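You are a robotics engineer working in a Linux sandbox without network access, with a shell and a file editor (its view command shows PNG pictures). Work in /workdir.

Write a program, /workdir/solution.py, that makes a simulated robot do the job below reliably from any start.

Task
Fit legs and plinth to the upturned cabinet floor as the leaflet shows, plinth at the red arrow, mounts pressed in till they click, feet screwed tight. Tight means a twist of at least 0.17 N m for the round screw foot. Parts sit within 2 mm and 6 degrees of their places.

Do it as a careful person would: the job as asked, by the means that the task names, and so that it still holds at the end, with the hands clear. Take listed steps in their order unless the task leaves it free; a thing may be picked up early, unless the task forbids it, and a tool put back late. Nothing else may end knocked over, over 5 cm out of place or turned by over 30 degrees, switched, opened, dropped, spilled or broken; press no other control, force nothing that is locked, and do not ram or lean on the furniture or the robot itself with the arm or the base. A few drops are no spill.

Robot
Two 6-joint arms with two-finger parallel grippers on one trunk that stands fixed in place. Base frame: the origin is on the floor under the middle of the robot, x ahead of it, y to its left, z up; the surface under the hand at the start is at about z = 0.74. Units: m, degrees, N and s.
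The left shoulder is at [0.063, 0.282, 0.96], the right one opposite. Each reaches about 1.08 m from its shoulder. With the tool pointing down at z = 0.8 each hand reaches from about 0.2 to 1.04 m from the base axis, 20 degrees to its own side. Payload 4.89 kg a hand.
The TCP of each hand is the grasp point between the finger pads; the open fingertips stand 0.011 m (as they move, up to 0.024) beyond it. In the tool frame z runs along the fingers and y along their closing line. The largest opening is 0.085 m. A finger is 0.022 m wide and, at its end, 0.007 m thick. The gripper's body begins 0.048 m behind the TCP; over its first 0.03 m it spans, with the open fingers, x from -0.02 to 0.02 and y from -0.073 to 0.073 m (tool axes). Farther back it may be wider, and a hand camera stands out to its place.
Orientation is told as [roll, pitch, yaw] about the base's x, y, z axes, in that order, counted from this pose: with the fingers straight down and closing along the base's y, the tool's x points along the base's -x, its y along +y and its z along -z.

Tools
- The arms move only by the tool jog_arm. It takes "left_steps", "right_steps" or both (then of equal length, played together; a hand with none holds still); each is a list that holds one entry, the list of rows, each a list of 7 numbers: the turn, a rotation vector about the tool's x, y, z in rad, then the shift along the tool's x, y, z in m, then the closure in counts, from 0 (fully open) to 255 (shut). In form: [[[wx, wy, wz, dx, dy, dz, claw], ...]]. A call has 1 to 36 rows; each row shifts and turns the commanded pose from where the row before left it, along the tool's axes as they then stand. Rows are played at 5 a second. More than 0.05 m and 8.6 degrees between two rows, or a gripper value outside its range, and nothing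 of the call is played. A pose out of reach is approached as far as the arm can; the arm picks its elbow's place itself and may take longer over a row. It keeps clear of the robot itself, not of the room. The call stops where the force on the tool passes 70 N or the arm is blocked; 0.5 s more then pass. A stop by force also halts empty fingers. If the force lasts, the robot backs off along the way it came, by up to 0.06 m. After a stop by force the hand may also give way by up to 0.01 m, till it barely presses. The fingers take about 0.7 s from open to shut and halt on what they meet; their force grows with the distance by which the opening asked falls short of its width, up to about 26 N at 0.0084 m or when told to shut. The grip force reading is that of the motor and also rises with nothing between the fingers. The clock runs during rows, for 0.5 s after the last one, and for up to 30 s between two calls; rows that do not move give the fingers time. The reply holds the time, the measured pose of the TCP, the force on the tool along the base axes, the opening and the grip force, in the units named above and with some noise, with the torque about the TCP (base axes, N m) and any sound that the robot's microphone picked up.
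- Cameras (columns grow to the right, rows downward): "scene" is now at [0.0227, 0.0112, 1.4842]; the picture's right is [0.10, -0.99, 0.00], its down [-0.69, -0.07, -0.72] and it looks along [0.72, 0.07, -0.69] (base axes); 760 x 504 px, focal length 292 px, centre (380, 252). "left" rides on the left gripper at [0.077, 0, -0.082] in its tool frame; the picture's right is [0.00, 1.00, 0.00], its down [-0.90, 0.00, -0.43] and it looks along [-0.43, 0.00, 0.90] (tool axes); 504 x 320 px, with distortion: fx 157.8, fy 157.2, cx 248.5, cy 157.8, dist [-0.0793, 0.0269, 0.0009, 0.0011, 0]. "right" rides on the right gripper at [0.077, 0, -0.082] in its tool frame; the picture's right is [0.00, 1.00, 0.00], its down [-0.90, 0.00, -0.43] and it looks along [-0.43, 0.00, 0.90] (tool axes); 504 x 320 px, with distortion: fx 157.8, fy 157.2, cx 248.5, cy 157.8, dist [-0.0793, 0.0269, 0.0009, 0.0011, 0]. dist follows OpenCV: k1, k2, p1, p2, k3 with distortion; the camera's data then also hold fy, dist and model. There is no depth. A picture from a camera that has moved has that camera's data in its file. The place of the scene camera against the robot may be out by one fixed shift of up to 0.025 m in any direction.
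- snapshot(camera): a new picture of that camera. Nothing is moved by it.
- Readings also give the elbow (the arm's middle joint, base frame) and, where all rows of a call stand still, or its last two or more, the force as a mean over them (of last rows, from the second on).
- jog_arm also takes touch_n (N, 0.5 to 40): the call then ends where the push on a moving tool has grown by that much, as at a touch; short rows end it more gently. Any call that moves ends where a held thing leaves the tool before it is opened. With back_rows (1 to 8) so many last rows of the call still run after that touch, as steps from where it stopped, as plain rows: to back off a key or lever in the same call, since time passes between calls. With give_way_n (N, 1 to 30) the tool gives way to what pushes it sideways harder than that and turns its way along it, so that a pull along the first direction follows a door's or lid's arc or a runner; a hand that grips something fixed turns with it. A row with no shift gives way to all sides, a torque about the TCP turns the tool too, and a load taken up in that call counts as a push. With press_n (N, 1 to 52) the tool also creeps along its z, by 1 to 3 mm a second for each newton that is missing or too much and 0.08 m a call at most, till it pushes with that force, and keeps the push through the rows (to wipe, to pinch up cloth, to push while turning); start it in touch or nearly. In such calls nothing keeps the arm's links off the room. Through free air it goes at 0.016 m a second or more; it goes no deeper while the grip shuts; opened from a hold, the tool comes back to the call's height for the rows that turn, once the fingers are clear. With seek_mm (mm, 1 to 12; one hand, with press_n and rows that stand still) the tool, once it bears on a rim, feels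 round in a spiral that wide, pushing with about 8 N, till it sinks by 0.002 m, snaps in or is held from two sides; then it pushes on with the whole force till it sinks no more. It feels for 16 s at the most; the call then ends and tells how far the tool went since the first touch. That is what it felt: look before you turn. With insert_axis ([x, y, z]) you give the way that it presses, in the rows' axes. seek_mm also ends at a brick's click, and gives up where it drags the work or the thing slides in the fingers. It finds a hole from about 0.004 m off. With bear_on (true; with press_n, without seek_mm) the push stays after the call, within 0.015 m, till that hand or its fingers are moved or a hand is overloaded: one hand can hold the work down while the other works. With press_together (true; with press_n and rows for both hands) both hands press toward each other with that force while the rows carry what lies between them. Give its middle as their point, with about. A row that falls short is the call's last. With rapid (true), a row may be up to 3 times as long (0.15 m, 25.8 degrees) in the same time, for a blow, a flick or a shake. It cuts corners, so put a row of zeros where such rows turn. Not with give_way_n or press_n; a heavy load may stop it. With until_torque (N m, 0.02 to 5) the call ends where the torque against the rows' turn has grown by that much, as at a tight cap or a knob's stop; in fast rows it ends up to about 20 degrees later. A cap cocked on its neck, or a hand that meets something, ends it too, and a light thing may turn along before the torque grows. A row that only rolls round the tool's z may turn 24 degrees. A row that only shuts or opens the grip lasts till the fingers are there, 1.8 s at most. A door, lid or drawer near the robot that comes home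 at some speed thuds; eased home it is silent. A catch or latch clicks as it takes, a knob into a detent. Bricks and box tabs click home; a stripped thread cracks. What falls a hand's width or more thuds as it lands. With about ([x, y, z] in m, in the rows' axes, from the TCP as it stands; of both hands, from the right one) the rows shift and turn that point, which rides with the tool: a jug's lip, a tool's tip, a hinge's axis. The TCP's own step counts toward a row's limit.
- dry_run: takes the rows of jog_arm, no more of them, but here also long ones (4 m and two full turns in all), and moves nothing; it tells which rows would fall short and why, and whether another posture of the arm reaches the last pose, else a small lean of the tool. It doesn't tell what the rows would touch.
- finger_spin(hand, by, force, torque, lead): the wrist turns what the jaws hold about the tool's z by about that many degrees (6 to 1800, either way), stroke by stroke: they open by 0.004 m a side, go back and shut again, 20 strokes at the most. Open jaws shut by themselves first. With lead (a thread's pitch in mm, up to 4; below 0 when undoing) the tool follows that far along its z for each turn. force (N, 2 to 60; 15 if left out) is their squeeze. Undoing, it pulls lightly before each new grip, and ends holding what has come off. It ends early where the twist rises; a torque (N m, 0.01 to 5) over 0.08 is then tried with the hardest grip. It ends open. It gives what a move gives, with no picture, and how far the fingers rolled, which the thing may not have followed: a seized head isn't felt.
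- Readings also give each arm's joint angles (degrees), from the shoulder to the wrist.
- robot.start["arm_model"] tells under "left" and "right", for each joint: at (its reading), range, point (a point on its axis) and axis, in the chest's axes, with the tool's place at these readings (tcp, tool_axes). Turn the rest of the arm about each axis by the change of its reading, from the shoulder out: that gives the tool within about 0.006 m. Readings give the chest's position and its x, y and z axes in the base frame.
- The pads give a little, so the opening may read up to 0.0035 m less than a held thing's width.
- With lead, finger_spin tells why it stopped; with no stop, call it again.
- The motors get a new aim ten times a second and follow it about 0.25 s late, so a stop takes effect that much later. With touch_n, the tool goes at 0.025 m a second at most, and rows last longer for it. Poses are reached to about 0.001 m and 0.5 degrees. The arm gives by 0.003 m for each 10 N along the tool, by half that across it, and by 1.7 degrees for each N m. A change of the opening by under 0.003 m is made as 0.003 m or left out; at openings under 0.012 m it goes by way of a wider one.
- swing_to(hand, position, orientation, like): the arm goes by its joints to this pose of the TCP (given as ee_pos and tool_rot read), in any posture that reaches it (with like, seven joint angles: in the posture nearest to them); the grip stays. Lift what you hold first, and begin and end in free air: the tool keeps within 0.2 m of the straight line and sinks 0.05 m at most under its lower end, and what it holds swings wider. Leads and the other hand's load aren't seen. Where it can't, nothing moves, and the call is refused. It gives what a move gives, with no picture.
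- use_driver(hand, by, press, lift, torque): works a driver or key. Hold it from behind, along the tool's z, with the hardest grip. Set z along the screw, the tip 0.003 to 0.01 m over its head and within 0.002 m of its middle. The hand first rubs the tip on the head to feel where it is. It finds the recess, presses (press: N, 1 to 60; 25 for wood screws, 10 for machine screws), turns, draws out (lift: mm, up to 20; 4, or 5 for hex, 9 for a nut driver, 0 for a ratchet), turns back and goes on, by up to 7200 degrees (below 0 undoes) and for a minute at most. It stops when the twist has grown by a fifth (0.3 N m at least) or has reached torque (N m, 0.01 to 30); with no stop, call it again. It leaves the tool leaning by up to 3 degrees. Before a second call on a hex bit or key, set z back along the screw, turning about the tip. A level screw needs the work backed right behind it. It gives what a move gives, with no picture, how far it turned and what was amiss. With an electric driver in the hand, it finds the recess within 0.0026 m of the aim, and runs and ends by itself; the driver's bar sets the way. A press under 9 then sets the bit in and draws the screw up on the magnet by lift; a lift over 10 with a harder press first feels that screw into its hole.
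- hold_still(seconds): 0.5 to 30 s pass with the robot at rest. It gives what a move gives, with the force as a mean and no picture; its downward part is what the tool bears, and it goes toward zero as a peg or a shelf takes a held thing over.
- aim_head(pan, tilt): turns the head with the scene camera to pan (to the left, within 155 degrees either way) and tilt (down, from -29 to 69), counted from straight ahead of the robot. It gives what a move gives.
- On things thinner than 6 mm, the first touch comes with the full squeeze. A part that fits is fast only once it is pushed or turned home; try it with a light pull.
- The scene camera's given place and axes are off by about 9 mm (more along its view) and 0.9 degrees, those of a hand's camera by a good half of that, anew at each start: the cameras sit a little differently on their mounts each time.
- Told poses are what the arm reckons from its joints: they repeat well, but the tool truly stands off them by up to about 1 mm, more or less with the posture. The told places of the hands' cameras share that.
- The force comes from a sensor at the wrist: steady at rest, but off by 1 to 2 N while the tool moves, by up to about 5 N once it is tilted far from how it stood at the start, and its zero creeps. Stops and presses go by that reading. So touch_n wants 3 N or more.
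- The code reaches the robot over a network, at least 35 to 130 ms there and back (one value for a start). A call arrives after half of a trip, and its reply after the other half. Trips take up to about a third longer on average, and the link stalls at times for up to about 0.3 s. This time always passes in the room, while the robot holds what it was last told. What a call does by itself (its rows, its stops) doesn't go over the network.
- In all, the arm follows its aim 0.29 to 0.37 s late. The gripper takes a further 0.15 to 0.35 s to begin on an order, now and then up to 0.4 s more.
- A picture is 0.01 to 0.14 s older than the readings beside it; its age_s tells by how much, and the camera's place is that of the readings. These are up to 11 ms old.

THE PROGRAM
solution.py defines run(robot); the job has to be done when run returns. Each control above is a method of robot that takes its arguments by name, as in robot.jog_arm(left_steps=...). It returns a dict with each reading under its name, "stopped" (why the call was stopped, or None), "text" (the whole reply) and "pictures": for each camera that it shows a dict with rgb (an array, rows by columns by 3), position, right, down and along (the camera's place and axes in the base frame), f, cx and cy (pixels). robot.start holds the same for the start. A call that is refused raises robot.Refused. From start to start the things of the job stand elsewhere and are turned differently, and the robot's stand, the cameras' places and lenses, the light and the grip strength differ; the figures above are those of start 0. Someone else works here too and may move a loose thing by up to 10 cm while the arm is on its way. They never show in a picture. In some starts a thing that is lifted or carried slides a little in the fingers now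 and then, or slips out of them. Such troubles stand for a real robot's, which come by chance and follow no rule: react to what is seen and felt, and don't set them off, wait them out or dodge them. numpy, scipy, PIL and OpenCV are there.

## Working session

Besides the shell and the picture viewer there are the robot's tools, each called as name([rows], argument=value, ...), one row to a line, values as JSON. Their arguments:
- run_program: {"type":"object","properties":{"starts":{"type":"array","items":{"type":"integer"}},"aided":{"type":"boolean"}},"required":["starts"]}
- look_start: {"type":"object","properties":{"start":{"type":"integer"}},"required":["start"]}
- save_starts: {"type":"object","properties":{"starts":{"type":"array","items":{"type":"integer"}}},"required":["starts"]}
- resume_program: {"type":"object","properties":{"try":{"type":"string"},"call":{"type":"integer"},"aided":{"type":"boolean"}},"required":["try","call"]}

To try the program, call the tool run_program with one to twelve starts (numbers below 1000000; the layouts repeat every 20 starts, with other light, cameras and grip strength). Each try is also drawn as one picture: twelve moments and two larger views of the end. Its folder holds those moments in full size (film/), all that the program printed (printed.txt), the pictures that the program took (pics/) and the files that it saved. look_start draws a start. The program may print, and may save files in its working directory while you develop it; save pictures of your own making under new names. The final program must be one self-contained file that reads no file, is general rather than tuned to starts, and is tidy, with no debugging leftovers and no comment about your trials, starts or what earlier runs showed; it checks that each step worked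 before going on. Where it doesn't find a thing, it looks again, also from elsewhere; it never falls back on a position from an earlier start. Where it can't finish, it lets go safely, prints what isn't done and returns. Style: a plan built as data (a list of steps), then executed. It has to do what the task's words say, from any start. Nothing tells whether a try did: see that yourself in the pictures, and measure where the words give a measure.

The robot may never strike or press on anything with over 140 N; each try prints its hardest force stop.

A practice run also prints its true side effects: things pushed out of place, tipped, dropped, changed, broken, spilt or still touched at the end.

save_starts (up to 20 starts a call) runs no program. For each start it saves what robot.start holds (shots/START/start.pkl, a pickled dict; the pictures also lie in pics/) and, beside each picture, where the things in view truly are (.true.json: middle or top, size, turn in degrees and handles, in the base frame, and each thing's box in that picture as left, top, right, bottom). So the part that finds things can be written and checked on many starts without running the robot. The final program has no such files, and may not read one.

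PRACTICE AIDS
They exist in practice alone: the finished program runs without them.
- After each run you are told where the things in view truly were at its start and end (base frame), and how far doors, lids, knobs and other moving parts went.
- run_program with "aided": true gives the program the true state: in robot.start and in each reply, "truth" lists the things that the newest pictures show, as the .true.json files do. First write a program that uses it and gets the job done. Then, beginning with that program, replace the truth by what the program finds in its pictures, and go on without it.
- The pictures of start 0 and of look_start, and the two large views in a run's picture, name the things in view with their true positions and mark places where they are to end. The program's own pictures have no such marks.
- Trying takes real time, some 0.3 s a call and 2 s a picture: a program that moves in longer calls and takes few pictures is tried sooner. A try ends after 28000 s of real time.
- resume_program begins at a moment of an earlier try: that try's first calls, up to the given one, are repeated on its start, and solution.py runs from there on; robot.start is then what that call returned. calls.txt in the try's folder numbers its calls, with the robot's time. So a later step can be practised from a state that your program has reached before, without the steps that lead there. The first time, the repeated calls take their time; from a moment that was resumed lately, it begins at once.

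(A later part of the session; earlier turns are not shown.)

```bash
cd /workdir; cat dev/m2_vision.py dev/m3_find.py
```

```text
# ------------------------------------------------------------------ vision

LEVELS = (0, 9 * MM, 20 * MM)  # the table, a tray, the floor


def ramp(x, low, high):
    return np.clip((x - low) / (high - low), 0, 1)


def fingertip(gap):
    """How far the fingertips stand beyond the TCP at this opening."""
    return np.sqrt(0.0575 ** 2 - (gap / 2 - 0.0055) ** 2) - 0.033


class View:
    """One picture, its corrected camera, and the colour and edge maps drawn from it.

    hands lists the hands in it as (told tool pose, opening); frame takes told places to the ones worked with.
    Views that are given one and the same error share a camera whose place is mended as shapes are fitted to them.
    """

    def __init__(self, picture, offset=np.zeros(6), white=np.ones(3), hands=(), frame=np.eye(4), error=None):
        self.picture, self.white, self.hands, self.frame, self.error = picture, white, hands, frame, error
        self.told = np.eye(4)
        self.told[:3] = np.column_stack([picture[k] for k in ("right", "down", "along", "position")])
        self.focal = np.array([picture["f"], picture.get("fy", picture["f"])])
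        self.centre = np.array([picture["cx"], picture["cy"]])
        self.dist = np.array(picture.get("dist", np.zeros(5)), float)
        self.size = np.array(picture["rgb"].shape[1::-1])
        self.correct(offset)

    def correct(self, offset):
        self.pose = self.frame @ self.told @ shift(*offset[:3]) @ twist(offset[3:])

    @property
    def eye(self):
        return self.pose[:3, 3] if self.error is None else apply(self.pose, self.error)

    def project(self, points):
        c = (points - self.eye) @ self.pose[:3, :3]
        depth = np.maximum(c[..., 2], 0.005)
        x, y = np.clip(c[..., 0] / depth, -4, 4), np.clip(c[..., 1] / depth, -4, 4)
        k1, k2, p1, p2, k3 = self.dist
        r = x * x + y * y
        bulge = np.maximum(1 + r * (k1 + r * (k2 + r * k3)), 0.6)
        bent = np.stack([x * bulge + 2 * p1 * x * y + p2 * (r + 2 * x * x),
                         y * bulge + 2 * p2 * x * y + p1 * (r + 2 * y * y)], -1)
        return bent * self.focal + self.centre

    def slopes(self, points):
        """Pixels of the points, and the pixels that each moves by per metre along the base axes."""
        pixels = self.project(points[..., None, :] + np.vstack([np.zeros(3), np.eye(3) * 1e-5]))
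        return pixels[..., 0, :], (pixels[..., 1:, :] - pixels[..., :1, :]) / 1e-5

    def on_level(self, pixels, z):
        rays = cv2.undistortPoints(((pixels - self.centre) / self.focal)[:, None], np.eye(3), self.dist)[:, 0]
        rays = np.column_stack([rays, np.ones(len(rays))]) @ self.pose[:3, :3].T
        return self.eye + rays * (z - self.eye[2]) / rays[:, 2:]

    def index(self, pixels):
        """Flat indices into the maps; pixels outside the picture fall on its blanked border."""
        u = np.clip(pixels + 0.5, 0, self.size - 1).astype(np.int32)
        return u[..., 1] * self.size[0] + u[..., 0]

    def free(self):
        """1 where the picture shows the room, 0 on its border and on the hands."""
        mask = np.zeros(self.size[::-1], np.uint8)
        mask[2:-2, 2:-2] = 1
        for tool, gap in self.hands:
            half, tip = gap / 2, fingertip(gap)
            blocks = [((-0.0115, 0.0115), (half, half + 0.008), (tip - 0.04, tip)),
                      ((-0.0125, 0.0125), (half, half + 0.013), (tip - 0.04, tip - 0.018)),
                      ((-0.02, 0.02), (half + 0.003, half + 0.034), (-0.06, tip - 0.036)),
                      ((-0.02, 0.02), (0, 0.075), (-0.075, -0.055))]
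            for block, side in itertools.product(blocks, (1, -1)):
                corners = np.array(list(itertools.product(*block))) * (1, side, 1)
                pixels = np.clip(self.project(apply(self.frame @ tool, corners)), -3000, 3000).round().astype(np.int32)
                cv2.fillConvexPoly(mask, cv2.convexHull(pixels), 0)
            mask = cv2.erode(mask, np.ones((3, 3), np.uint8))
        return mask.ravel()

    def colours(self):
        """Brightness and two colour differences, after white balance."""
        r, g, b = cv2.split(self.picture["rgb"] / self.white.astype(np.float32))
        return np.dstack([(r + g + b) / 3, 1.2 * (r - g), 1.2 * (b - g)])

    def tones(self):
        """For each tone, how well each pixel fits it (0 to 255)."""
        rgb = cv2.GaussianBlur(self.picture["rgb"] / self.white.astype(np.float32), (0, 0), 0.7).reshape(-1, 3)
        red, blue = np.log((rgb[:, ::2] + 18) / (rgb[:, 1:2] + 18)).T
        greenness, warmth, light = -(red + blue) / 2, red - blue, rgb.mean(1)
        bench = (greenness > 0.07) & (red < -0.06) & (self.free > 0)
        level, tint = (np.median(light[bench]), np.median(greenness[bench])) if bench.sum() > 1500 else (120, 0.15)
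        light = light / np.clip(level, 80, 200)
        green = ramp(greenness, 0.35 * tint, 0.7 * tint) * ramp(-red, 0, 0.05)
        warm = ramp(warmth, 0.12, 0.3)
        plain = (1 - green) * (1 - warm)
        glaring = ramp(red + 0.45 * blue, 0, 0.05) * ramp(red, 0.1, 0.15) * ramp(light, 0.8, 1)
        orange = np.maximum(ramp(red + 0.25 * np.minimum(light, 1), 0.5, 0.65), 0.7 * glaring)
        dark = (1 - ramp(light, 0.42, 0.7)) * np.maximum(plain, 1 - ramp(light, 0.12, 0.25))
        maps = [dark, plain * ramp(light, 0.15, 0.45) * (1 - ramp(light, 1.45, 1.7)), orange, green,
                plain * ramp(light, 0.9, 1.15), warm * (1 - orange), 0.7 + 0 * light]
        return (np.array(maps) * 255).astype(np.uint8) * self.free

    def grain(self):
        """Edge strength (up to 1) with twice the edge normal's angle, as a complex number for each pixel."""
        smooth = cv2.GaussianBlur(self.colours, (0, 0), 0.8)
        dx, dy = cv2.Sobel(smooth, -1, 1, 0) / 8, cv2.Sobel(smooth, -1, 0, 1) / 8
        tensor = np.dstack([(dx * dx - dy * dy).sum(2), 2 * (dx * dy).sum(2)])
        tensor /= norm(tensor, axis=2, keepdims=True) + 16
        return cv2.GaussianBlur(tensor, (0, 0), 0.8).view(np.complex64).ravel() * self.free


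class Part:
    """A thing on the bench: its shape, its pose, and how well that matched the pictures."""

    def __init__(self, shape, pose, score=0.0):
        self.shape, self.pose, self.score = shape, pose, score

    @property
    def middle(self):
        return apply(self.pose, self.shape.middle)

    @property
    def bounds(self):
        corners = apply(self.pose, self.shape.corners)
        return corners.min(0), corners.max(0)

    def distance(self, points):
        return self.shape.distance((points - self.pose[:3, 3]) @ self.pose[:3, :3])


def visible(shape, pose, view, others):
    """The shape's aspect in a view, less what the fingers and the other parts hide."""
    edges, outline, skin = shape.aspect(apply(inv(pose), view.eye))
    points = apply(pose, np.vstack([shape.points[edges], shape.skin[skin]]))
    keep = view.free[view.index(view.project(points))] > 0
    middle = apply(pose, shape.middle)
    sight = unit(view.eye - middle)
    for other in others:
        offset = other.middle - middle
        if norm(offset - sight * max(offset @ sight, 0)) < shape.radius + other.shape.radius:
            back = inv(other.pose)
            keep &= ~other.shape.blocking(apply(back, points), apply(back, view.eye))[0]
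    return edges[keep[:len(edges)]], outline[keep[:len(edges)]], skin[keep[len(edges):]]


def edge_normals(shape, edges, rotation, slopes):
    """Picture normals of the edge samples, pointing outward on the outline."""
    along = ((shape.tangents[edges] @ rotation)[..., None] * slopes).sum(-2)
    normals = unit(along[..., ::-1] * (-1, 1))
    outward = (((shape.n1 + shape.n2)[edges] @ rotation)[..., None] * slopes).sum(-2)
    return normals * np.where((normals * outward).sum(-1, keepdims=True) < 0, -1, 1)


def find_edges(view, pixels, normals, tones, reach):
    """The best edge within reach pixels along each normal: its offset and how much to trust it.

    Where a tone is given (not SHINY), the edge should have that tone on its inner side.
    """
    steps = np.arange(-reach - 1.5, reach + 1.6, 0.5)
    lines = pixels[:, None] + normals[:, None] * steps[:, None]
    profile = sum(cv2.remap(view.colours, (lines + k * normals[:, None, ::-1] * (-1, 1)).astype(np.float32), None,
                            cv2.INTER_CUBIC if reach <= 2 else cv2.INTER_LINEAR) for k in (-1, 0, 1)) / 3
    rise = norm(profile[:, 4:] - profile[:, :-4], axis=2)
    before, peak, after = rise[:, :-2], rise[:, 1:-1], rise[:, 2:]
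    index = view.index(lines)
    member = view.tones[tones[:, None], index] / 255
    fitting = np.where((tones == SHINY)[:, None], 1, 0.3 + 0.7 * member[:, :-6] * (1 - 0.6 * member[:, 6:]))
    worth = ((peak >= before) & (peak > after)) * peak / (peak + 12) * fitting * view.free[index[:, 6:]]
    best = np.arange(len(pixels)), (worth * np.exp(-(steps[3:-3] / reach) ** 2)).argmax(1)
    fine = 0.25 * (before - after)[best] / np.minimum((before - 2 * peak + after)[best], -1e-6)
    return steps[3:-3][best[1]] + np.clip(fine, -0.5, 0.5), worth[best] * peak[best] / (peak[best] + 15)


def refine(shape, pose, views, others=(), reaches=(4, 3, 2, 2), slack=(9, 9, 9, 20, 20, 20)):
    """Pulls a pose onto the edges in the views; slack (mm, degrees) is how far it may be off along and about the axes."""
    spread = np.r_[np.array(slack[:3]) * MM, np.radians(slack[3:]), np.full(3, 1.5 * MM)]
    first, error = Part(shape, pose), next((v.error for v in views if v.error is not None), np.zeros(3))
    for count, reach in enumerate(reaches):
        if count % 2 == 0:
            aspects = [visible(shape, pose, view, others) for view in views]
        middle, rows = apply(pose, shape.middle), []
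        for view, (edges, outline, _) in zip(views, aspects):
            if len(edges) > 8:
                points = apply(pose, shape.points[edges])
                pixels, slopes = view.slopes(points)
                normals = edge_normals(shape, edges, pose[:3, :3].T, slopes)
                push = (slopes * normals[:, None]).sum(2)
                found = find_edges(view, pixels, normals, np.where(outline, shape.edge_tones[edges], SHINY), reach)
                rows.append(np.column_stack([push, np.cross(points - middle, push),
                                             -push @ view.pose[:3, :3] * (view.error is not None), *found]))
        if not rows:
            break
        rows = np.vstack(rows)
        J, offsets, trust = rows[:, :9] * spread, rows[:, 9], rows[:, 10]
        drift, step = np.r_[middle - first.middle, rotvec_of(pose @ inv(first.pose)), error] / spread, np.zeros(9)
        for _ in range(4):
            weights = trust / (1 + ((offsets - J @ step) / (0.35 * reach)) ** 2) / max(reach - 1, 1)
            step = np.linalg.solve((J.T * weights) @ J + np.eye(9), J.T @ (weights * offsets) - drift)
        step *= spread
        pose = shift(*(middle + step[:3])) @ twist(step[3:6]) @ shift(*-middle) @ pose
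        error += step[6:]
    return pose


def match(shape, pose, views, others=()):
    """How well a pose fits the views, from 0 to 1: edges in place, the right tone inside, another tone outside."""
    sums, counts = np.zeros(4), np.full(4, 5.0)
    for view in views:
        edges, outline, skin = visible(shape, pose, view, others)
        if len(edges) > 8:
            pixels, slopes = view.slopes(apply(pose, shape.points[edges]))
            normals = edge_normals(shape, edges, pose[:3, :3].T, slopes)
            offsets, trust = find_edges(view, pixels, normals, np.full(len(edges), SHINY), 2)
            aligned = (view.grain[view.index(pixels)] * (normals @ (1, -1j)) ** 2).real
            hits = np.exp(-(offsets / 0.9) ** 2) * ramp(trust, 0.03, 0.3) * ramp(aligned, -0.1, 0.15)
            tones, spots = shape.skin_tones[skin], view.index(view.project(apply(pose, shape.skin[skin])))
            outside = view.tones[shape.edge_tones[edges], view.index(pixels + 2.5 * normals)][outline] / 255
            brackets = view.tones[DARK:GREY + 1, spots[tones == DARK]].max(0) / 255
            terms = hits, view.tones[tones, spots] / 255, 1 - outside, brackets - 0.4
            sums += [t.sum() for t in terms]
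            counts += [len(t) for t in terms]
    edge, inside, outside, brackets = sums / counts
    return edge * (0.2 + 0.8 * inside) * (0.85 + 0.8 * brackets if shape is PLINTH else 0.6 + 0.4 * outside)


def scan(shape, poses, moves, views, count, spacing):
    """The few of the poses that fit the views best, each shifted by the best of the moves, spacing degrees apart."""
    R, origins = poses[:, :3, :3].transpose(0, 2, 1), poses[:, :3, 3]
    scores = np.zeros((len(poses), len(moves)))
    for view in views:
        eyes = (R @ (view.eye - origins)[..., None])[..., 0]
        edges, outline, skin = map(np.array, zip(*map(shape.rough_aspect, eyes)))
        slopes = view.slopes((shape.middle @ R + origins).mean(0))[1]
        offsets = np.round(moves @ slopes).astype(np.int32) @ np.array([1, view.size[0]], np.int32)

        def lookup(maps, points, nudge=0.0, layer=0):
            index = view.index(view.project(points @ R + origins[:, None]) + nudge) + layer * len(view.free)
            return maps.take(index.astype(np.int32)[..., None] + offsets, mode="clip")

        phases = (edge_normals(shape, edges, R, slopes) @ (1, -1j)).astype(np.complex64) ** 2
        scores += (phases[:, None] @ lookup(view.grain, shape.points[edges]))[:, 0].real / edges.shape[1]
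        scores += lookup(view.tones, shape.skin[skin], 0, shape.skin_tones[skin]).mean(1, np.float32) * 0.5 / 255
        nudge = 3 * edge_normals(shape, outline, R, slopes)
        scores -= lookup(view.tones, shape.points[outline], nudge, shape.tone).mean(1, np.float32) * 0.2 / 255
    found = []
    for k in np.argsort(-scores.max(1))[:30]:
        pose = shift(*moves[scores[k].argmax()]) @ poses[k]
        if len(found) < count and all(apart(pose, twin)[1] > spacing for p in found for twin in shape.alike(p)):
            found.append(pose)
    return found


def guesses(shape, spot, views, spread=12 * MM, count=4):
    """The best few of many rough poses near a spot: each way of resting, at every heading, on each level."""
    turns = [turn("z", yaw) @ rest for rest in shape.rests
             for yaw in np.arange(0, 360 / shape.symmetry if abs(rest[2, 2]) > 0.99 else 360, 15)]
    poses = [placed(T, np.r_[(spot - apply(T, shape.middle))[:2], TABLE_Z - apply(T, shape.corners)[:, 2].min()]) for T in turns]
    steps = np.linspace(-spread, spread, 7)
    return scan(shape, np.array(poses), np.array(list(itertools.product(steps, steps, LEVELS))), views, count, 20)


def slips(shape, grip, views):
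    """The best few of the rough poses that a part may have slid and tipped to between the pads."""
    poses = [turn("y", pitch) @ twin for twin in twins(shape, grip) for pitch in range(-44, 45, 4)]
    moves = np.array(list(itertools.product(range(-18, 19, 2), [0], range(-10, 31, 2)))) * MM
    return scan(shape, np.array(poses), moves, views, 3, 7)


def twins(shape, pose):
    """This pose and the ones that are easily mistaken for it."""
    flip = {PLINTH: turn("z", 180), VENT: shift(z=38 * MM) @ turn("x", 180), LEG: shift(z=41 * MM) @ turn("x", 180)}
    return [pose, pose @ flip[shape]] if shape in flip else [pose]


def best_views(views, point, count):
    """The nearest views that show the surroundings of a point."""
    around = point + np.vstack([np.eye(3), -np.eye(3)]) * 0.02
    showing = [v for v in views if v.free[v.index(v.project(around))].sum() >= 5]
    return sorted(showing, key=lambda v: norm(v.eye - point))[:count]


def best_fit(shape, poses, views, others=(), slack=(9, 9, 9, 20, 20, 20)):
    """The part that comes of refining the most promising of several rough poses."""
    refined = (refine(shape, pose, views, others, (4, 3, 2, 2), slack) for pose in poses)
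    pose = refine(shape, max(refined, key=lambda p: match(shape, p, views, others)), views, others, (2, 2, 1.5, 1), slack)
    return Part(shape, pose, match(shape, pose, views, others))


def plan_grid(centre, half_x, half_y, z, pitch):
    x, y = np.meshgrid(np.arange(-half_x, half_x, pitch), np.arange(-half_y, half_y, pitch), indexing="ij")
    return np.dstack([x + centre[0], y + centre[1], np.full_like(x, z)])


def peaks(scores, width, least):
    """Indices of the local maxima above least, best first."""
    found = np.argwhere((scores == ndimage.maximum_filter(scores, width)) & (scores > least))
    return sorted(map(tuple, found), key=lambda k: -scores[k])


def blobs(views, tone, centre, reach):
    """Spots within reach (x, y) of centre where the views agree on a small lump of this tone."""
    grids = np.array([plan_grid(centre, *reach, TABLE_Z + h * MM, 5 * MM) for h in (17, 30, 43, 65)])
    votes, voters = np.zeros((2, *grids.shape[:3]), np.float32)
    for view in views:
        index = view.index(view.project(grids))
        weight = view.free[index] * ramp(norm(grids - view.eye, axis=-1), 0.6, 0.35)
        votes += weight * view.tones[tone][index] / 255
        voters += weight
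    share = (votes / (voters + 0.3)) ** 2
    lumps = (ndimage.gaussian_filter(share, (0, 2, 2)) - ndimage.gaussian_filter(share, (0, 7, 7))).max(0)
    return [grids[1][k] for k in peaks(lumps, 7, 0.05)]


def outline_guesses(shape, views, centre, reach, count=3):
    """Rough poses of a long shape: where the rim of its top matches the edges that the views agree on."""
    found = []
    for rest, level in itertools.product(shape.rests, LEVELS):
        points, tangents = apply(rest, shape.points), shape.tangents @ rest[:3, :3].T
        low, high = points[:, 2].min(), points[:, 2].max()
        rim = (points[:, 2] > high - 3 * MM) & (np.abs(tangents[:, 2]) < 0.3)
        grid = plan_grid(centre, *reach, TABLE_Z + level + high - low, 4 * MM)
        votes, voters = np.zeros(grid.shape[:2], np.complex64), 0.5
        for view in views:
            pixels = view.project(grid)
            index = view.index(pixels)
            across, along = (np.gradient(pixels, axis=k) @ (1, 1j) for k in (0, 1))
            grain = view.grain[index]
            normal = np.exp(-0.5j * np.angle(grain))
            weight = view.free[index] * ramp(norm(grid - view.eye, axis=-1), 0.6, 0.35)
            votes += weight * np.abs(grain) * np.exp(2j * np.angle((normal * across).real + 1j * (normal * along).real))
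            voters += weight
        spectrum = np.fft.fft2((votes / voters).astype(np.complex64))
        for yaw in range(0, 360 if shape.symmetry == 1 or abs(rest[2, 2]) < 0.5 else 180, 4):
            spin = np.exp(1j * np.radians(yaw))
            cells = points[rim, :2] @ (1, 1j) * spin / (4 * MM)
            stencil = np.zeros(grid.shape[:2], np.complex64)
            np.add.at(stencil, (cells.real.round().astype(int), cells.imag.round().astype(int)),
                      -(tangents[rim, :2] @ (1, 1j) * spin) ** 2 / rim.sum())
            scores = np.fft.ifft2(spectrum * np.fft.fft2(stencil).conj()).real
            k = np.unravel_index(scores.argmax(), scores.shape)
            found.append((scores[k], placed(turn("z", yaw) @ rest, grid[k] - UP * high)))
    poses = []
    for _, pose in sorted(found, key=lambda f: -f[0]):
        if len(poses) < count and all(apart(pose, p)[0] > 0.02 or apart(pose, p)[1] > 15 for p in poses):
            poses.append(pose)
    return poses



def find_floor(view):
    """The floor's rough pose in a wide picture, and how well it matched: a white square with a red arrow."""
    grid = plan_grid((0.85, 0), 0.5, 0.6, FLOOR_Z, 4 * MM)
    plan = cv2.remap(view.picture["rgb"], view.project(grid).astype(np.float32), None, cv2.INTER_LINEAR).astype(np.float32)
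    bright = np.percentile(plan.min(2), 98)
    white, red = ramp(plan.min(2) / bright, 0.7, 0.85), ramp((plan[..., 0] - plan[..., 1]) / bright, 0.15, 0.35)
    stencil, found = plan_grid((0, 0), 0.226, 0.226, 0, 4 * MM), []
    for yaw in range(0, 360, 3):
        x, y, _ = np.moveaxis(apply(turn("z", -yaw), stencil), 2, 0)
        out = np.maximum(abs(x), abs(y))
        inside, around, arrow = (np.float32(m / m.sum()) for m in (
            (out > 0.11) & (out < 0.138), (out > 0.143) & (out < 0.16), np.hypot(x, y + 0.095) < 0.02))
        scores = cv2.filter2D(white, -1, inside - around) + 2 * np.minimum(cv2.filter2D(red, -1, arrow), 0.2)
        k = np.unravel_index(scores.argmax(), scores.shape)
        found.append((scores[k], placed(turn("z", yaw), grid[k])))
    return max(found, key=lambda f: f[0])


def dots(view):
    """Pixels of the small dark dots on light ground."""
    grey = view.picture["rgb"].astype(np.float32).mean(2)
    free = view.free.reshape(grey.shape)
    ground = cv2.morphologyEx(grey, cv2.MORPH_CLOSE, np.ones((19, 19), np.uint8))
    depth = (ground - grey) / np.maximum(ground, 1)
    labels, _ = ndimage.label((depth > 0.3) & (ground > 110))
    found = []
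    for k, window in enumerate(ndimage.find_objects(labels), 1):
        window = tuple(slice(max(s.start - 3, 0), s.stop + 3) for s in window)
        dot = labels[window] == k
        if dot.sum() > 4 and max(dot.shape) < 25 and free[window].all() and depth[window].max() > 0.4:
            weights = np.clip(depth[window] - 0.08, 0, 0.4) * ndimage.binary_dilation(dot, np.ones((3, 3)))
            found.append(np.add(ndimage.center_of_mass(weights), [s.start for s in window])[::-1])
    return np.reshape(found, (-1, 2))


def hole_sightings(view, floor, reach):
    """Pairs (hole, pixel) of the floor's holes in a view; the floor may lie that far from the pose given."""
    pixels = dots(view)
    if len(pixels) == 0:
        return []
    best, pairs = 0, []
    for yaw, rise in itertools.product(np.linspace(-90, 90, 9) * reach, np.linspace(-0.25, 0.25, 9) * reach):
        offsets = (apply(turn("z", yaw) @ inv(floor), view.on_level(pixels, floor[2, 3] + rise))[:, None] - HOLES)[..., :2]
        for offset in offsets[norm(offsets, axis=2) < reach]:
            misses = norm(offsets - offset, axis=2)
            score = np.maximum(1 - misses.min(0) / (9 * MM), 0).sum() - 0.5 * norm(offset) / reach
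            if score > best:
                best, pairs = score, [(k, pixels[misses[:, k].argmin()]) for k in np.flatnonzero(misses.min(0) < 7 * MM)]
    return pairs


def calibrate(views, floor):
    """Finds a hand camera's offset and the floor's pose from the holes in several views of that camera.

    Returns the offset, the pose and the number of sightings that agree with them.
    """
    sightings = [(view, *map(np.array, zip(*pairs))) for view in views
                 if len(pairs := hole_sightings(view, floor, 0.08)) >= 4]
    spread = np.r_[5 * MM, 5 * MM, 9 * MM, [0.01] * 3, 0.1, 0.1, 1 * MM, 0.2]

    def floor_of(x):
        return floor @ shift(*(x * spread)[6:9]) @ twist(UP * x[9] * spread[9])

    def misses(x):
        for view in views:
            view.correct((x * spread)[:6])
        return np.concatenate([np.zeros(0)] + [(view.project(apply(floor_of(x), HOLES[holes])) - pixels).ravel()
                                               for view, holes, pixels in sightings])

    x = np.zeros(10)
    for tolerance in (100, 30, 8, 3, 1, 0.5, 0.4, 0.4):
        now = misses(x)
        J = np.column_stack([(misses(x + 1e-4 * e) - now) / 1e-4 for e in np.eye(10)])
        weights = 25 / (1 + (now / tolerance) ** 2)
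        x -= np.linalg.solve((J.T * weights) @ J + np.eye(10), J.T @ (weights * now) + x)
    return (x * spread)[:6], floor_of(x), (norm(misses(x).reshape(-1, 2), axis=1) < 0.7).sum()


def white_of(views, floor):
    """A camera's colour cast, from the pixels of the white floor that are not burnt out."""
    points = apply(floor, plan_grid((0, 0), 0.13, 0.13, 0, 6 * MM).reshape(-1, 3))
    colours = []
    for view in views:
        index = view.index(view.project(points))
        smooth = cv2.blur(view.picture["rgb"], (3, 3)).reshape(-1, 3)
        colours.append(smooth[index[view.free[index] > 0]].astype(float))
    colours = np.vstack(colours)
    usable = colours[(colours.max(1) < 247) & (colours.min(1) > 0.75 * np.median(colours.min(1)))]
    return np.median(usable / usable.mean(1, keepdims=True), 0) if len(usable) > 50 else np.ones(3)


def slide(shape, pose, views, reach, yaws):
    """The pose within reach on the same level, and turned by one of the yaws, whose edges fit the views best."""
    steps = np.arange(-reach, reach + MM, 3 * MM)
    moves = np.array(list(itertools.product(steps, steps, [0])))
    middle = apply(pose, shape.middle)
    poses = [shift(*middle) @ turn("z", yaw) @ shift(*-middle) @ pose for yaw in yaws]
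    scores = np.zeros((len(poses), len(moves)))
    for view in views:
        edges = visible(shape, pose, view, ())[0]
        edges = edges[::len(edges) // 120 + 1]
        for score, turned in zip(scores, poses):
            pixels, slopes = view.slopes(apply(turned, shape.points[edges]))
            phases = (edge_normals(shape, edges, turned[:3, :3].T, slopes) @ (1, -1j)) ** 2
            score += (phases @ view.grain[view.index(pixels[:, None] + moves @ slopes)]).real
    best = np.unravel_index(scores.argmax(), scores.shape)
    return shift(*moves[best[1]]) @ poses[best[0]]


def find_board(shape, views, pose, reach):
    """Finds a tray or the leaflet within reach of a pose, by its tone lying just inside its rim and not outside."""
    board, step = shape.solids[0], reach / 8
    rim = np.array([p for p in itertools.product(*[np.linspace(-1, 1, 9) if h > 0.05 else [0] for h in board.half])
                    if np.abs(p).max() == 1])
    probes = apply(board.frame, np.array([rim * (board.half - step), rim * (board.half + step)]))
    moves = np.array(list(itertools.product(np.arange(-8, 9) * step, np.arange(-8, 9) * step, [0])))
    poses = [pose @ turn("z", yaw) for yaw in range(-18, 19, 3)]
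    points = np.array([apply(p, probes) for p in poses])[:, None] + moves[:, None, None]
    scores = 0
    for view in views:
        index = view.index(view.project(points))
        tone = view.tones[shape.tone][index].astype(np.float32)
        scores += ((tone[:, :, 0] - tone[:, :, 1]) * view.free[index].all(2)).mean(2)
    best = np.unravel_index(scores.argmax(), scores.shape)
    pose = slide(shape, shift(*moves[best[1]]) @ poses[best[0]], views, 0.042, np.linspace(-4, 4, 7))
    pose = refine(shape, pose, views, (), (3, 2, 2, 1.5), (4, 4, 1, 0.2, 0.2, 1.5))
    return Part(shape, pose, match(shape, pose, views))


def clash(a, b):
    """Whether two parts would have to share the same room."""
    distance = norm(a.middle - b.middle)
    if distance > a.shape.radius + b.shape.radius or a.shape in TRAYS or b.shape in TRAYS:
        return False
    return distance < 18 * MM or min(p.distance(apply(q.pose, q.shape.skin)).min() for p, q in ((a, b), (b, a))) < -6 * MM


def likely_parts(shapes, views, centre, reach, known):
    """Everything within reach (x, y) of centre that looks like one of the shapes and is not a known part."""
    found = []
    for shape in {PLINTH, VENT} & set(shapes):
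        for pose in outline_guesses(shape, views, centre, reach, 5):
            found.append(best_fit(shape, twins(shape, pose), best_views(views, pose[:3, 3], 6), known))
    for tone, count in ((DARK, 14), (GREY, 8), (ORANGE, 3)):
        small = [s for s in shapes if s.tone == tone and s is not VENT]
        spots = [spot for spot in (blobs(views, tone, centre, reach) if small else [])
                 if all(p.shape in TRAYS or p.distance(spot) > 6 * MM for p in known)]
        for spot, shape in itertools.product(spots[:count], small):
            near = best_views(views, spot, 4)
            if len(near) > 1:
                found.append(best_fit(shape, guesses(shape, spot, near, spread=18 * MM, count=3), near, known))
    return found


def sift(candidates, wanted, known):
    """The best candidates that clash neither with the known parts nor with each other; wanted lists their shapes."""
    wanted, chosen = list(wanted), []
    for part in sorted(candidates, key=lambda p: -p.score * (1.8 if p.shape is VENT else 1)):
        low = apply(part.pose, part.shape.corners)[:, 2].min()
        if (part.shape in wanted and part.score > 0.24 and TABLE_Z - 6 * MM < low < FLOOR_Z + 15 * MM
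                and not any(clash(part, other) for other in known + chosen)):
            wanted.remove(part.shape)
            chosen.append(part)
    return chosen
```

```bash
cd /workdir; cat dev/m4_arm.py dev/m5_bench.py dev/m6_grasps.py
```

```text
# -------------------------------------------------------------------- arms

OPEN = 0.085
EMPTY = 0.007
CAMERA = np.array([0.077, 0, -0.082])
DOWN = np.diag([-1.0, 1, -1, 1])


@functools.lru_cache(None)
def hand_balls(gap):
    """Balls (x, y, z, radius) in the tool frame that fill the fingers, the gripper and its camera."""
    half, tip = gap / 2 / MM, fingertip(gap) / MM
    finger = [(x, half + 3.5, tip - z, 3.5) for x in (-7.8, -2.6, 2.6, 7.8) for z in (3.2, 8, 13, 18)]
    finger += [(x, half + 6.5, tip - z, 6.5) for x in (-5.5, 5.5) for z in (24, 32)]
    finger += [(x, half + 15, tip - 44, 13) for x in (-4, 4)]
    finger += [(x, (half + 15) * (1 - f) + 45 * f, (tip - 44) * (1 - f) - 80 * f, 16) for x in (-4, 4) for f in (0.4, 0.9)]
    finger += [(-7, 18, -63, 15), (7, 18, -63, 15), (0, 22, -95, 32), (88, 12, -102, 23), (-45, 12, -98, 19), (-45, 12, -122, 19)]
    balls = np.vstack([finger, np.multiply(finger, (1, -1, 1, 1)), [
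        (0, 0, -68, 20), (0, 0, -100, 39), (0, 0, -135, 42), (0, 0, -175, 45),
        (58, 0, -120, 18)]])
    return balls * MM


class Balls:
    """An obstacle made of balls."""

    def __init__(self, middles, radii):
        self.middles, self.radii = middles, radii
        self.bounds = (middles - radii[:, None]).min(0), (middles + radii[:, None]).max(0)

    def distance(self, points):
        return (cdist(points, self.middles) - self.radii).min(1)


def rotations(axis, angles):
    return Rotation.from_rotvec(np.outer(angles, axis)).as_matrix()


def swing(axis, a, b):
    """The angles about an axis from directions a to directions b."""
    return np.arctan2(np.cross(a, b) @ axis, (a * b).sum(-1) - (a @ axis) * (b @ axis))


class Arm:
    """One arm: its kinematics, its readings, its plain moves and its camera."""

    def __init__(self, robot, side):
        self.robot, self.side, self.sign = robot, side, 1 if side == "left" else -1
        model, chest, joints = robot.start["arm_model"][side], robot.start["chest position"], [0, 1, 3, 4, 5, 6]
        self.at, self.limits = np.radians(model["at"])[joints], np.radians(model["range"])[joints]
        self.limits += np.radians([(5, -5), (5, -5), (8, -12), (8, -8), (200, -20), (4, -4)])
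        self.points, self.axes = np.add(model["point"], chest)[joints], unit(np.array(model["axis"])[joints])
        self.rest = np.eye(4)
        self.rest[:3, :3] = Rotation.from_matrix(np.transpose(model["tool_axes"])).as_matrix()
        self.rest[:3, 3] = np.add(model["tcp"], chest)
        self.hand_length = (self.rest[:3, 3] - self.points[4]) @ self.rest[:3, 2]
        self.offset, self.white, self.bias = np.zeros(6), np.ones(3), np.zeros(3)
        self.claw, self.heard = 0, ""
        self.part = self.grip = None
        self.read(robot.start)
        self.aim = self.pose

    def forward(self, q):
        """Tool poses for rows of joint angles, with the places of the joints."""
        R, t, joints = np.eye(3)[None], np.zeros((len(q), 3)), []
        for point, axis, angles in zip(self.points, self.axes, (q - self.at).T):
            joints.append(R @ point + t)
            R = R @ rotations(axis, angles)
            t = joints[-1] - R @ point
        tools = np.tile(np.eye(4), (len(q), 1, 1))
        tools[:, :3, :3], tools[:, :3, 3] = R, t
        return tools @ self.rest, np.stack(joints, 1)

    def inverse(self, tools):
        """Joint angles for tool poses, in the posture of the start, and which of the poses are within reach."""
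        P, A, (x0, _, z0, tcp) = self.points, self.axes, self.rest[:3].T

        def undo(axis, angles, *vectors):
            return [(rotations(axis, -angles) @ v[..., None])[..., 0] for v in vectors]

        def flat(v):
            return v - np.multiply.outer(v @ A[1], A[1])

        wrist0 = tcp - self.hand_length * z0
        x, z, wrist = tools[:, :3, 0], tools[:, :3, 2], tools[:, :3, 3] - self.hand_length * tools[:, :3, 2] - P[0]
        aside = (wrist0 - P[0]) @ A[1]
        ahead = np.sqrt(np.maximum(norm(wrist[:, :2], axis=1) ** 2 - aside ** 2, 0))
        pan = swing(A[0], np.outer(ahead, unit(flat(wrist0 - P[0]) * (1, 1, 0))) + aside * A[1], wrist)
        x, z, wrist = undo(A[0], pan, x, z, wrist)
        link = unit(np.cross(A[1], z)) * np.sign(np.cross(A[1], z0) @ A[4])
        span = flat(wrist + P[0] - (wrist0 - P[4]) @ A[4] * link - P[1])
        upper, fore = flat(P[2] - P[1]), flat(P[3] - P[2])
        cosine = ((span ** 2).sum(1) - upper @ upper - fore @ fore) / (2 * norm(upper) * norm(fore))
        elbow = np.sign(swing(A[1], upper, fore)) * np.arccos(np.clip(cosine, -1, 1)) - swing(A[1], upper, fore)
        lift = swing(A[1], upper + rotations(A[1], elbow) @ fore, span)
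        pitch = swing(A[1], A[4], link)
        x, z = undo(A[1], pitch, x, z)
        yaw = swing(A[4], z0, z)
        roll = swing(A[5], x0, *undo(A[4], yaw, x))
        q = self.at + np.column_stack([pan, lift, elbow * (A[2] @ A[1]), (pitch - lift - elbow) * (A[3] @ A[1]), yaw, roll])
        middle = self.limits.mean(1)
        q = (q - middle + np.pi) % (2 * np.pi) + middle - np.pi
        return q, ((q > self.limits[:, 0]) & (q < self.limits[:, 1])).all(1)

    def reaches(self, tool):
        return self.inverse(tool[None])[1][0]

    def balls(self, q, gaps, loaded=False):
        """For rows of joint angles: the middles of balls that fill the hand, wrist and forearm, and their radii.

        With loaded, points on the part that the hand holds come along.
        """
        tools, joints = self.forward(q)
        hand = np.array([hand_balls(round(gap, 3)) for gap in np.broadcast_to(gaps, len(q))])
        if loaded and self.part:
            load = apply(self.grip, self.part.shape.points[::len(self.part.shape.points) // 90 + 1])
            hand = np.concatenate([hand, np.tile(np.pad(load, ((0, 0), (0, 1))), (len(q), 1, 1))], 1)
        wrist = tools[:, :3, 3] - self.hand_length * tools[:, :3, 2]
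        links = [a + (b - a) * f for a, b, fractions in (
            (wrist, joints[:, 4], (0, 0.5, 1, 1.15)), (joints[:, 4], joints[:, 3], (0.4, 0.8, 1.1)),
            (joints[:, 3], joints[:, 2], (0.15, 0.3, 0.45, 0.6))) for f in fractions]
        middles = hand[..., :3] @ tools[:, :3, :3].transpose(0, 2, 1) + tools[:, None, :3, 3]
        return np.concatenate([middles, np.stack(links, 1)], 1), np.r_[hand[0, :, 3], np.full(len(links), 0.058)]

    def body(self):
        """The arm as it stands, with what it holds."""
        middles, radii = self.balls(self.inverse(self.pose[None])[0], self.gap, True)
        return Balls(middles[0], radii)

    def read(self, reply):
        def value(name):
            return np.array(reply[f"{self.side}_{name}"], float)

        turned = twist(Rotation.from_euler("xyz", value("tool_rot"), True).as_rotvec())
        self.pose = placed(turned @ DOWN, value("ee_pos") - self.bias)
        self.force, self.torque, self.gap = value("contact_force"), value("torque"), float(value("finger_gap"))
        self.heard += str(reply.get("heard", ""))
        return reply

    def play(self, poses, **options):
        """Moves the tool through poses that lie a row apart; returns why it was stopped, if it was."""
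        steps = [inv(a) @ b for a, b in zip([self.aim, *poses], poses)]
        rows = [[*map(float, rotvec_of(step)), *map(float, step[:3, 3]), self.claw] for step in steps]
        for first in range(0, len(rows), 36):
            reply = self.read(self.robot.jog_arm(**{f"{self.side}_steps": [rows[first:first + 36]]}, **options))
            self.aim = self.pose if reply["stopped"] or "press_n" in options else poses[min(first + 36, len(rows)) - 1]
            if self.part and self.gap < EMPTY:
                raise Trouble(f"the {self.part.shape.name} slipped out of the fingers")
            if reply["stopped"]:
                return reply["stopped"]
        return None

    def line(self, goal, stride=0.02, **options):
        """Moves the tool straight to a pose, by at most stride in a row."""
        distance, degrees = apart(self.aim, goal)
        count = int(max(distance / stride, degrees / 5)) + 1
        return self.play([between(self.aim, goal, (k + 1) / count) for k in range(count)], **options)

    def push(self, way, force, stride=5 * MM):
        """Shifts the tool until it meets that force; returns how far it fell short."""
        goal = shift(*way) @ self.aim
        return (goal - self.pose)[:3, 3] @ unit(way) if self.line(goal, stride, touch_n=force) else 0.0

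    def trim(self, goal, tolerance=0.3 * MM):
        """Brings the tool to within tolerance (and as many degrees as mm) of a pose close by, in free air."""
        for _ in range(4):
            if apart(self.pose, self.aim)[0] > 2 * MM:
                self.settle()
            distance, degrees = apart(self.pose, goal)
            if max(distance, degrees * MM) < tolerance:
                return
            self.aim = self.pose
            if self.line(goal, 5 * MM, touch_n=9):
                break
        if apart(self.pose, goal)[0] > tolerance + 2 * MM:
            raise Trouble("the arm did not get to its place")

    def turning_pace(self):
        """The degrees in a row by which the tool can be turned about an upright line."""
        return 18 if angle(self.aim[:3, 2], -UP) < 4 else 8

    def twist(self, axis):
        """The torque on the tool about the upright line through that point."""
        return (self.torque + np.cross(self.pose[:3, 3] - axis, self.force))[2]

    def settle(self, seconds=0.5):
        self.read(self.robot.hold_still(seconds=seconds))

    def fingers(self, gap):
        """Opens the fingers to about that gap, letting go, or shuts them for a gap of 0."""
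        self.claw, self.part = int(np.interp(gap, (0, OPEN), (255, 0))), None
        self.play([self.aim])

    def look(self, holder=None, error=None):
        """A view from the hand's camera; with a holder, it is set in the tool frame of that arm."""
        (holder or self).settle()
        picture = self.robot.snapshot(camera=self.side)["pictures"][self.side]
        hands = [(shift(*self.bias) @ arm.pose, arm.gap) for arm in {self, holder or self}]
        frame = (inv(holder.pose) if holder else np.eye(4)) @ shift(*-self.bias)
        return View(picture, self.offset, self.white, hands, frame, error)

# ------------------------------------------------------------------- bench

SAFE_Z = TABLE_Z + 0.115
STANDOFF = 0.055
SIGHT = np.array([-0.14, 0, 0.99])
DETOURS = [(0, 0), (0.03, 0.006), (0.06, 0.015), (0.1, 0.03), (0.14, 0.05), (0.12, 0.15), (0.24, 0.2)]


class Bench:
    """What is known to stand on the bench, and the ways that the arms can take among it."""

    def __init__(self, arms, floor):
        self.arms, self.floor = arms, Part(FLOOR, floor)
        self.boards = [Part(LEAFLET, shift(floor[0, 3] + 0.17, floor[1, 3], TABLE_Z))]
        self.loose, self.fitted = [], []

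    def things(self, but=None):
        return [p for p in (self.floor, *self.boards, *self.loose, *self.fitted) if p is not but]

    def other(self, arm):
        return next(a for a in self.arms if a is not arm)

    def move_floor(self, pose):
        move = pose @ inv(self.floor.pose)
        for part in (self.floor, *self.fitted):
            part.pose = move @ part.pose

    def clearance(self, middles, radii, obstacles):
        """For each row of balls, its least gap to the table and the obstacles; 0.03 stands for plenty."""
        radii = np.broadcast_to(radii, middles.shape[:2])
        gaps = np.minimum(middles[..., 2] - TABLE_Z, 0.72 - abs(middles[..., 1] - self.floor.pose[1, 3])) - radii
        for obstacle in obstacles:
            low, high = obstacle.bounds
            near = np.maximum(low - middles, middles - high).max(2) - radii < 0.03
            if near.any():
                gaps[near] = np.minimum(gaps[near], obstacle.distance(middles[near]) - radii[near])
        return np.minimum(gaps.min(1), 0.03)

    def effort(self, arm, tools, gaps, rise=0.0, but=None):
        """What it costs to work at each of these tool poses, coming in along the fingers or down from rise above.

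        Leaning and scant room cost; a pose that cannot be had costs infinity.
        """
        lean = np.degrees(np.arccos(np.clip(-tools[:, 2, 2], -1, 1)))
        gaps, room = np.broadcast_to(gaps, len(tools)), np.where(lean < 66, 0.03, -1)
        stations = [tools, backed(tools, STANDOFF / 3), backed(tools, STANDOFF)]
        stations += [lifted(tools, rise / 2), lifted(tools, rise)] if rise else []
        for station in stations:
            live = np.flatnonzero(room > -MM)
            if len(live):
                q, reached = arm.inverse(station[live])
                room[live[~reached]], live = -1, live[reached]
            if len(live):
                room[live] = np.minimum(room[live], self.clearance(*arm.balls(q[reached], gaps[live]), self.things(but)))
        return np.where(room > -MM, (lean / 30) ** 2 + (np.maximum(4 - room / MM, 0) / 2.2) ** 2, np.inf)

    def route(self, arm, goal):
        """Tool poses, a row apart, that lead to the goal clear of everything, and the arm's lowest point at each.

        Where it can, the way crosses the bench above SAFE_Z.
        """
        def via(tool, up, inward):
            return shift(*(UP * up + unit((arm.points[0] - tool[:3, 3]) * (1, 1, 0)) * inward)) @ tool

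        obstacles, stride, fallback = [*self.things(), self.other(arm).body()], 0.03 if arm.part else 0.045, None
        for first, second in sorted(itertools.product(DETOURS, DETOURS), key=lambda d: np.sum(d)):
            corners, reached = arm.inverse(np.array([arm.aim, via(arm.aim, *first), via(goal, *second), goal]))
            if not (reached[3] and (reached[1] or not any(first)) and reached[2]):
                continue
            fine = np.vstack([np.linspace(a, b, 60) for a, b in zip(corners, corners[1:])])
            tools = arm.forward(fine)[0]
            steps = np.array([apart(a, b) for a, b in zip(tools, tools[1:])])
            rows = np.r_[0, np.cumsum((steps / (stride, 7.5)).max(1) + 1e-9)]
            marks = np.linspace(0, rows[-1], 3 * int(rows[-1] + 1) + 1)
            q = np.column_stack([np.interp(marks, rows, angles) for angles in fine.T])
            tools, (middles, radii) = arm.forward(q)[0], arm.balls(q, arm.gap, True)
            room, low = self.clearance(middles, radii, obstacles), (middles[..., 2] - radii).min(1)
            away = np.array([tools[:, :3, 3] - tools[k, :3, 3] for k in (0, -1)])
            needed = np.minimum((room[[0, -1], None] - 2 * MM + 0.05 * norm(away, axis=2)).min(0), 0.016)
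            if (room >= needed).all():
                way = list(tools[3::3]), low[3::3]
                if (low[norm(away[..., :2], axis=2).min(0) > 0.03] > SAFE_Z).all():
                    return way
                fallback = way if fallback is None or (low < SAFE_Z).sum() < 3 * (fallback[1] < SAFE_Z).sum() else fallback
        return fallback

    def travel(self, arm, goal):
        """Takes the tool to a pose; the last of the way down among the parts is felt out."""
        found = self.route(arm, goal)
        if not found:
            raise Trouble("no free way for the arm")
        poses, low = found
        high = max((k + 1 for k, z in enumerate(low) if z > SAFE_Z - 0.02), default=0)
        for leg, options in ((poses[:high], {}), (poses[high:], {"touch_n": 9})):
            if leg:
                if stopped := arm.play(leg, **options):
                    raise Trouble(f"the arm did not get through: {stopped}")
                arm.trim(leg[-1], 3 * MM)

    def park(self, arm):
        home = shift(0.45, self.floor.pose[1, 3] + 0.48 * arm.sign, 1.05) @ DOWN
        if apart(arm.aim, home)[0] > 0.02:
            self.travel(arm, home)

    def engage(self, arm):
        """Makes room for an arm."""
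        self.park(self.other(arm))

    def look_at(self, arm, point, yaw, pitch, distance):
        """A list with the view of a point from about that side, empty if the hand cannot get there."""
        for lean, more in itertools.product(range(0, 45, 5), (0, 0.04)):
            tool = turn("y", -lean) @ turn("z", yaw * arm.sign) @ turn("y", pitch) @ DOWN
            tool = placed(tool, point - tool[:3, :3] @ (CAMERA + SIGHT * (distance + more)))
            q, reached = arm.inverse(np.array([tool, shift(0.01) @ tool]))
            if (reached.all() and tool[2, 3] > SAFE_Z + 0.015
                    and self.clearance(*arm.balls(q[:1], arm.gap), self.things())[0] > 0.02 and self.route(arm, tool)):
                self.travel(arm, tool)
                return [arm.look()]
        return []


# ------------------------------------------------------------------ grasps

SPARE = 0.011
PITCHES = [*range(-180, 180, 15), -22, -7, 7, 22]
X, Y, Z = np.eye(3)


class Grasps:
    """The ways to hold a shape: tool poses in its frame, with the width held and a cost for a poor hold.

    A pinch gives the middle between the pads, their closing line, the width, how far the fingertips may reach
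    past the middle (all in mm) and a cost; the hand may come from any side about the closing line.
    """

    def __init__(self, shape, pinches):
        rows = []
        for middle, closing, width, depths, cost in pinches:
            along = Y if abs(closing[2]) > 0.5 else -Z
            frame = np.eye(4)
            frame[:3] = np.column_stack([np.cross(closing, along), closing, along, np.multiply(middle, MM)])
            for pitch, depth in itertools.product(PITCHES, depths):
                tool = frame @ turn("y", pitch) @ shift(z=depth * MM - fingertip(width * MM))
                shut, wide = hand_balls(width * MM + 2 * MM), hand_balls(width * MM + SPARE)
                balls = np.vstack([shut, wide, wide - (0, 0, 0.015, 0), wide - (0, 0, 0.03, 0)])
                if (shape.distance(apply(tool, balls[:, :3])) - balls[:, 3]).min() > 0.9 * MM:
                    rows.append((tool, width * MM, cost + 0.06 * (max(depths) - depth)))
        self.tools, self.widths, self.costs = map(np.array, zip(*rows))


GRASPS = {shape: Grasps(shape, pinches) for shape, pinches in {
    MOUNT: [*[((0, 0, z), turn("z", yaw)[:3, 0], 42.8, (5, 9), cost + abs(yaw) / 300)
              for z, cost in ((15, 0), (19, 0.4)) for yaw in (-60, -30, 0, 30, 60)],
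            ((0, 0, 2), X, 55.6, (9,), 0.8), ((0, 0, 2), Y, 45.8, (9,), 0.8)],
    LEG: [((0, 0, 48), X, 27.8, (6, 11, 16, 22), 0), ((0, 0, 36), X, 27.8, (6, 10), 0.3),
          ((0, 0, 11), X, 33.4, (7, 12), 0.5), ((0, 0, -12), X, 24, (6, 10), 0.8)],
    CATCH: [*[((0, 0, 8), s * X, 38.6, (1, 5), 0) for s in (1, -1)],
            *[((0, -10, 8), s * Y, 58.7, (1, 5), 0.6) for s in (1, -1)]],
    FOOT: [((0, 0, 6), X, 50.8, (3, 7, 12), 0), ((0, 0, -15), X, 17.2, (6, 10), 0.5)],
    PLINTH: [((0, 0, 42), s * Y, 16, (8, 14), 0) for s in (1, -1)],
    VENT: [*[((x, 0, 30), Y, 21.8, (6, 11, 16), abs(x) / 50) for x in (-30, 0, 30)],
           *[((x, 0, 19), s * Z, 50, (4, 8), 0.5) for x in (-42, -20, 0, 20, 42) for s in (1, -1)]],
}.items()}

Options = collections.namedtuple("Options", "costs tools gaps")


def best_of(costs, tools, gaps):
    """For each grasp (last axis of costs), the cheapest of its variants."""
    best = costs.argmin(0), np.arange(costs.shape[1])
    return Options(costs[best], tools[best], np.broadcast_to(gaps, costs.shape)[best])


def pick_options(bench, arm, part):
    """For each grasp, the best way to take the part by it; the hand leans sideways only where it has to."""
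    grasps, found = GRASPS[part.shape], []
    level = np.array(part.shape.alike(part.pose)[::2 if part.shape is FOOT else 1])[:, None] @ grasps.tools
    for lean in (0, 5, -5, 10, -10, 16, -16):
        tools = level @ shift(z=0.015) @ turn("x", lean) @ shift(z=-0.015)
        gaps = np.broadcast_to(np.minimum(grasps.widths + SPARE + abs(lean) * 0.6 * MM, OPEN), tools.shape[:2])
        costs = bench.effort(arm, tools.reshape(-1, 4, 4), gaps.ravel(), 0.04, part).reshape(gaps.shape)
        found.append((costs + abs(lean) / 5 + np.abs(tools[..., 0, 0] + 1) * 0.03, tools, gaps))
        if lean <= 0 and min(f[0].min() for f in found) < 2.5:
            break
    return best_of(*map(np.concatenate, zip(*found)))


def strokes(arm, tools, costs):
    """For tool poses in steps of 10 degrees round a foot (first axis): how far the hand can screw on from each."""
    q = arm.inverse(tools.reshape(-1, 4, 4))[0].reshape(*costs.shape, 6)
    free = np.isfinite(costs) & np.roll(np.isfinite(costs), 1, 0) & (np.abs(q - np.roll(q, 1, 0)).max(-1) < 0.5)
    return 10 * np.array([np.roll(free[::-1], k + 1, 0).argmin(0) for k in range(len(free))])


def place_options(bench, arm, part, seat, rise, grasps, widths):
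    """For each grasp, the best way to bring a part down on its seat by it; a foot wants room for long strokes."""
    tools = np.array(part.shape.alike(seat))[:, None] @ grasps
    gaps = np.broadcast_to(np.minimum(widths + SPARE, OPEN), tools.shape[:2])
    costs = bench.effort(arm, tools.reshape(-1, 4, 4), gaps.ravel(), rise, part).reshape(gaps.shape)
    if part.shape is FOOT:
        lengths = strokes(arm, tools, costs)
        costs = np.where(lengths >= 40, costs + 150 / (lengths + 1), np.inf)
    return best_of(costs + np.abs(tools[..., 0, 0] + 1) * 0.03, tools, gaps)


def hands_room(first, second):
    """The gap between two hands, each given as (tool pose, width held), as either opens and draws back."""
    def hand(tool, width, moving):
        wide = hand_balls(round(min(width + SPARE, OPEN), 3))
        balls = np.vstack([wide - (0, 0, back, 0) for back in (0, 0.015, 0.035)]) if moving else hand_balls(round(width, 3))
        return Balls(apply(tool, balls[:, :3]), balls[:, 3])

    pairs = ((hand(*first, True), hand(*second, False)), (hand(*second, True), hand(*first, False)))
    return min((still.distance(moving.middles) - moving.radii).min() for moving, still in pairs)


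def meeting(bench, giver, given, taker, taken):
    """A pose in which one hand can take a part from the other, or None; the holds are (tool pose, width)."""
    a, b = given[0][:3, 2], taken[0][:3, 2]
    across = unit(a - b)
    down = unit(np.cross(np.cross(across, a + b + 0.01 * given[0][:3, 0]), across))
    level = np.eye(4)
    level[:3, :3] = np.cross(across, down) * giver.sign, -across * giver.sign, -down
    turns = [turn("z", yaw) @ turn("x", roll) @ turn("y", spin) @ level
             for yaw, roll, spin in itertools.product((-25, 0, 25), (-20, 0, 20), range(-180, 180, 20))]
    x, y = bench.floor.pose[:2, 3]
    spots = [shift(x + dx, y / 2, SAFE_Z + dz) for dx, dz in itertools.product((-0.07, 0), (0.03, 0.07, 0.12))]
    poses = (np.array(spots)[:, None] @ turns).reshape(-1, 4, 4)
    costs = 12 * poses[:, 2, 3]
    for arm, (tool, _) in ((giver, given), (taker, taken)):
        costs += (poses @ tool)[:, 2, 2] + sum(np.where(arm.inverse(backed(poses @ tool, back))[1], 0, np.inf)
                                               for back in (-0.01, STANDOFF + 0.01))
    for k in np.argsort(costs)[:min(np.isfinite(costs).sum(), 25)]:
        bodies = [arm.balls(arm.inverse(np.array([backed(poses[k] @ tool, back) for back in (0, STANDOFF)]))[0], width)
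                  for arm, (tool, width) in ((giver, given), (taker, taken))]
        wrists = [Balls(middles[0, -11:], radii[-11:]) for middles, radii in bodies]
        if all(bench.clearance(*body, [*bench.things(), wrist]).min() > 0.02 for body, wrist in zip(bodies, wrists[::-1])):
            return poses[k]
    return None


def passing(bench, shape, giver, holds, hold_costs, taker, take_costs):
    """The cheapest way to pass a part on: (which of the giver's holds, the taker's grasp, the part's pose) or None."""
    grasps = GRASPS[shape]
    costs = np.add.outer(hold_costs, take_costs + grasps.costs)
    for k in np.argsort(costs, axis=None)[:min(np.isfinite(costs).sum(), 2500)]:
        i, j = np.unravel_index(k, costs.shape)
        taken = grasps.tools[j], grasps.widths[j]
        if angle(holds[i][0][:3, 2], taken[0][:3, 2]) > 55 and hands_room(holds[i], taken) > 3.5 * MM:
            pose = meeting(bench, giver, holds[i], taker, taken)
            if pose is not None:
                return i, j, pose
    return None



def lookouts(bench, holder, watcher):
    """Yields the poses of half a turn in which the holder shows its part, with a pose from which the watcher sees it.

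    The two hands lean toward each other, so that the part stands against the white floor.
    """
    depth, distance = apply(holder.grip, holder.part.shape.middle)[2], 0.14 + holder.part.shape.radius
    sight = turn("y", -np.degrees(np.arctan2(SIGHT[0], SIGHT[2]))) @ shift(*-CAMERA)
    sites = itertools.product((0.14, 0.17, 0.2, 0.24, 0.28, 0.33), (0, 0.05, 0.1, 0.15), (50, 60, 40), (0, 20, -20), (0, 180))
    for height, near, lean, yaw, side in sorted(sites, key=lambda s: s[0] + s[1] / 2 + (abs(s[2] - 50) + abs(s[3]) / 2) / 600):
        site = (shift(*bench.floor.pose[:3, 3]) @ shift(-near, 0, height) @ turn("z", yaw + 90 * holder.sign)
                @ shift(-min(height / np.tan(np.radians(lean)), 0.13)) @ turn("y", lean) @ DOWN)
        shows = np.array([site @ turn("z", side + roll) @ shift(z=-depth) for roll in range(-90, 91, 15)])
        q, reached = holder.inverse(shows)
        if not reached.all() or np.abs(np.diff(q, axis=0)).max() > 0.5:
            continue
        middles, radii = holder.balls(q, holder.gap, True)
        if (middles[..., 2] - radii).min() < SAFE_Z + 5 * MM or bench.clearance(middles, radii, bench.things()).min() < 0.02:
            continue
        swept = Balls(middles.reshape(-1, 3), np.tile(radii, len(q)))
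        posts = np.array([site @ shift(distance) @ turn("y", -90) @ turn("z", spin) @ sight for spin in range(0, 360, 45)])
        q, reached = watcher.inverse(posts)
        room = bench.clearance(*watcher.balls(q, watcher.gap), [*bench.things(), swept])
        if (fine := reached & (room > 0.025)).any():
            yield list(shows), posts[fine][posts[fine, 0, 0].argmin()]
```

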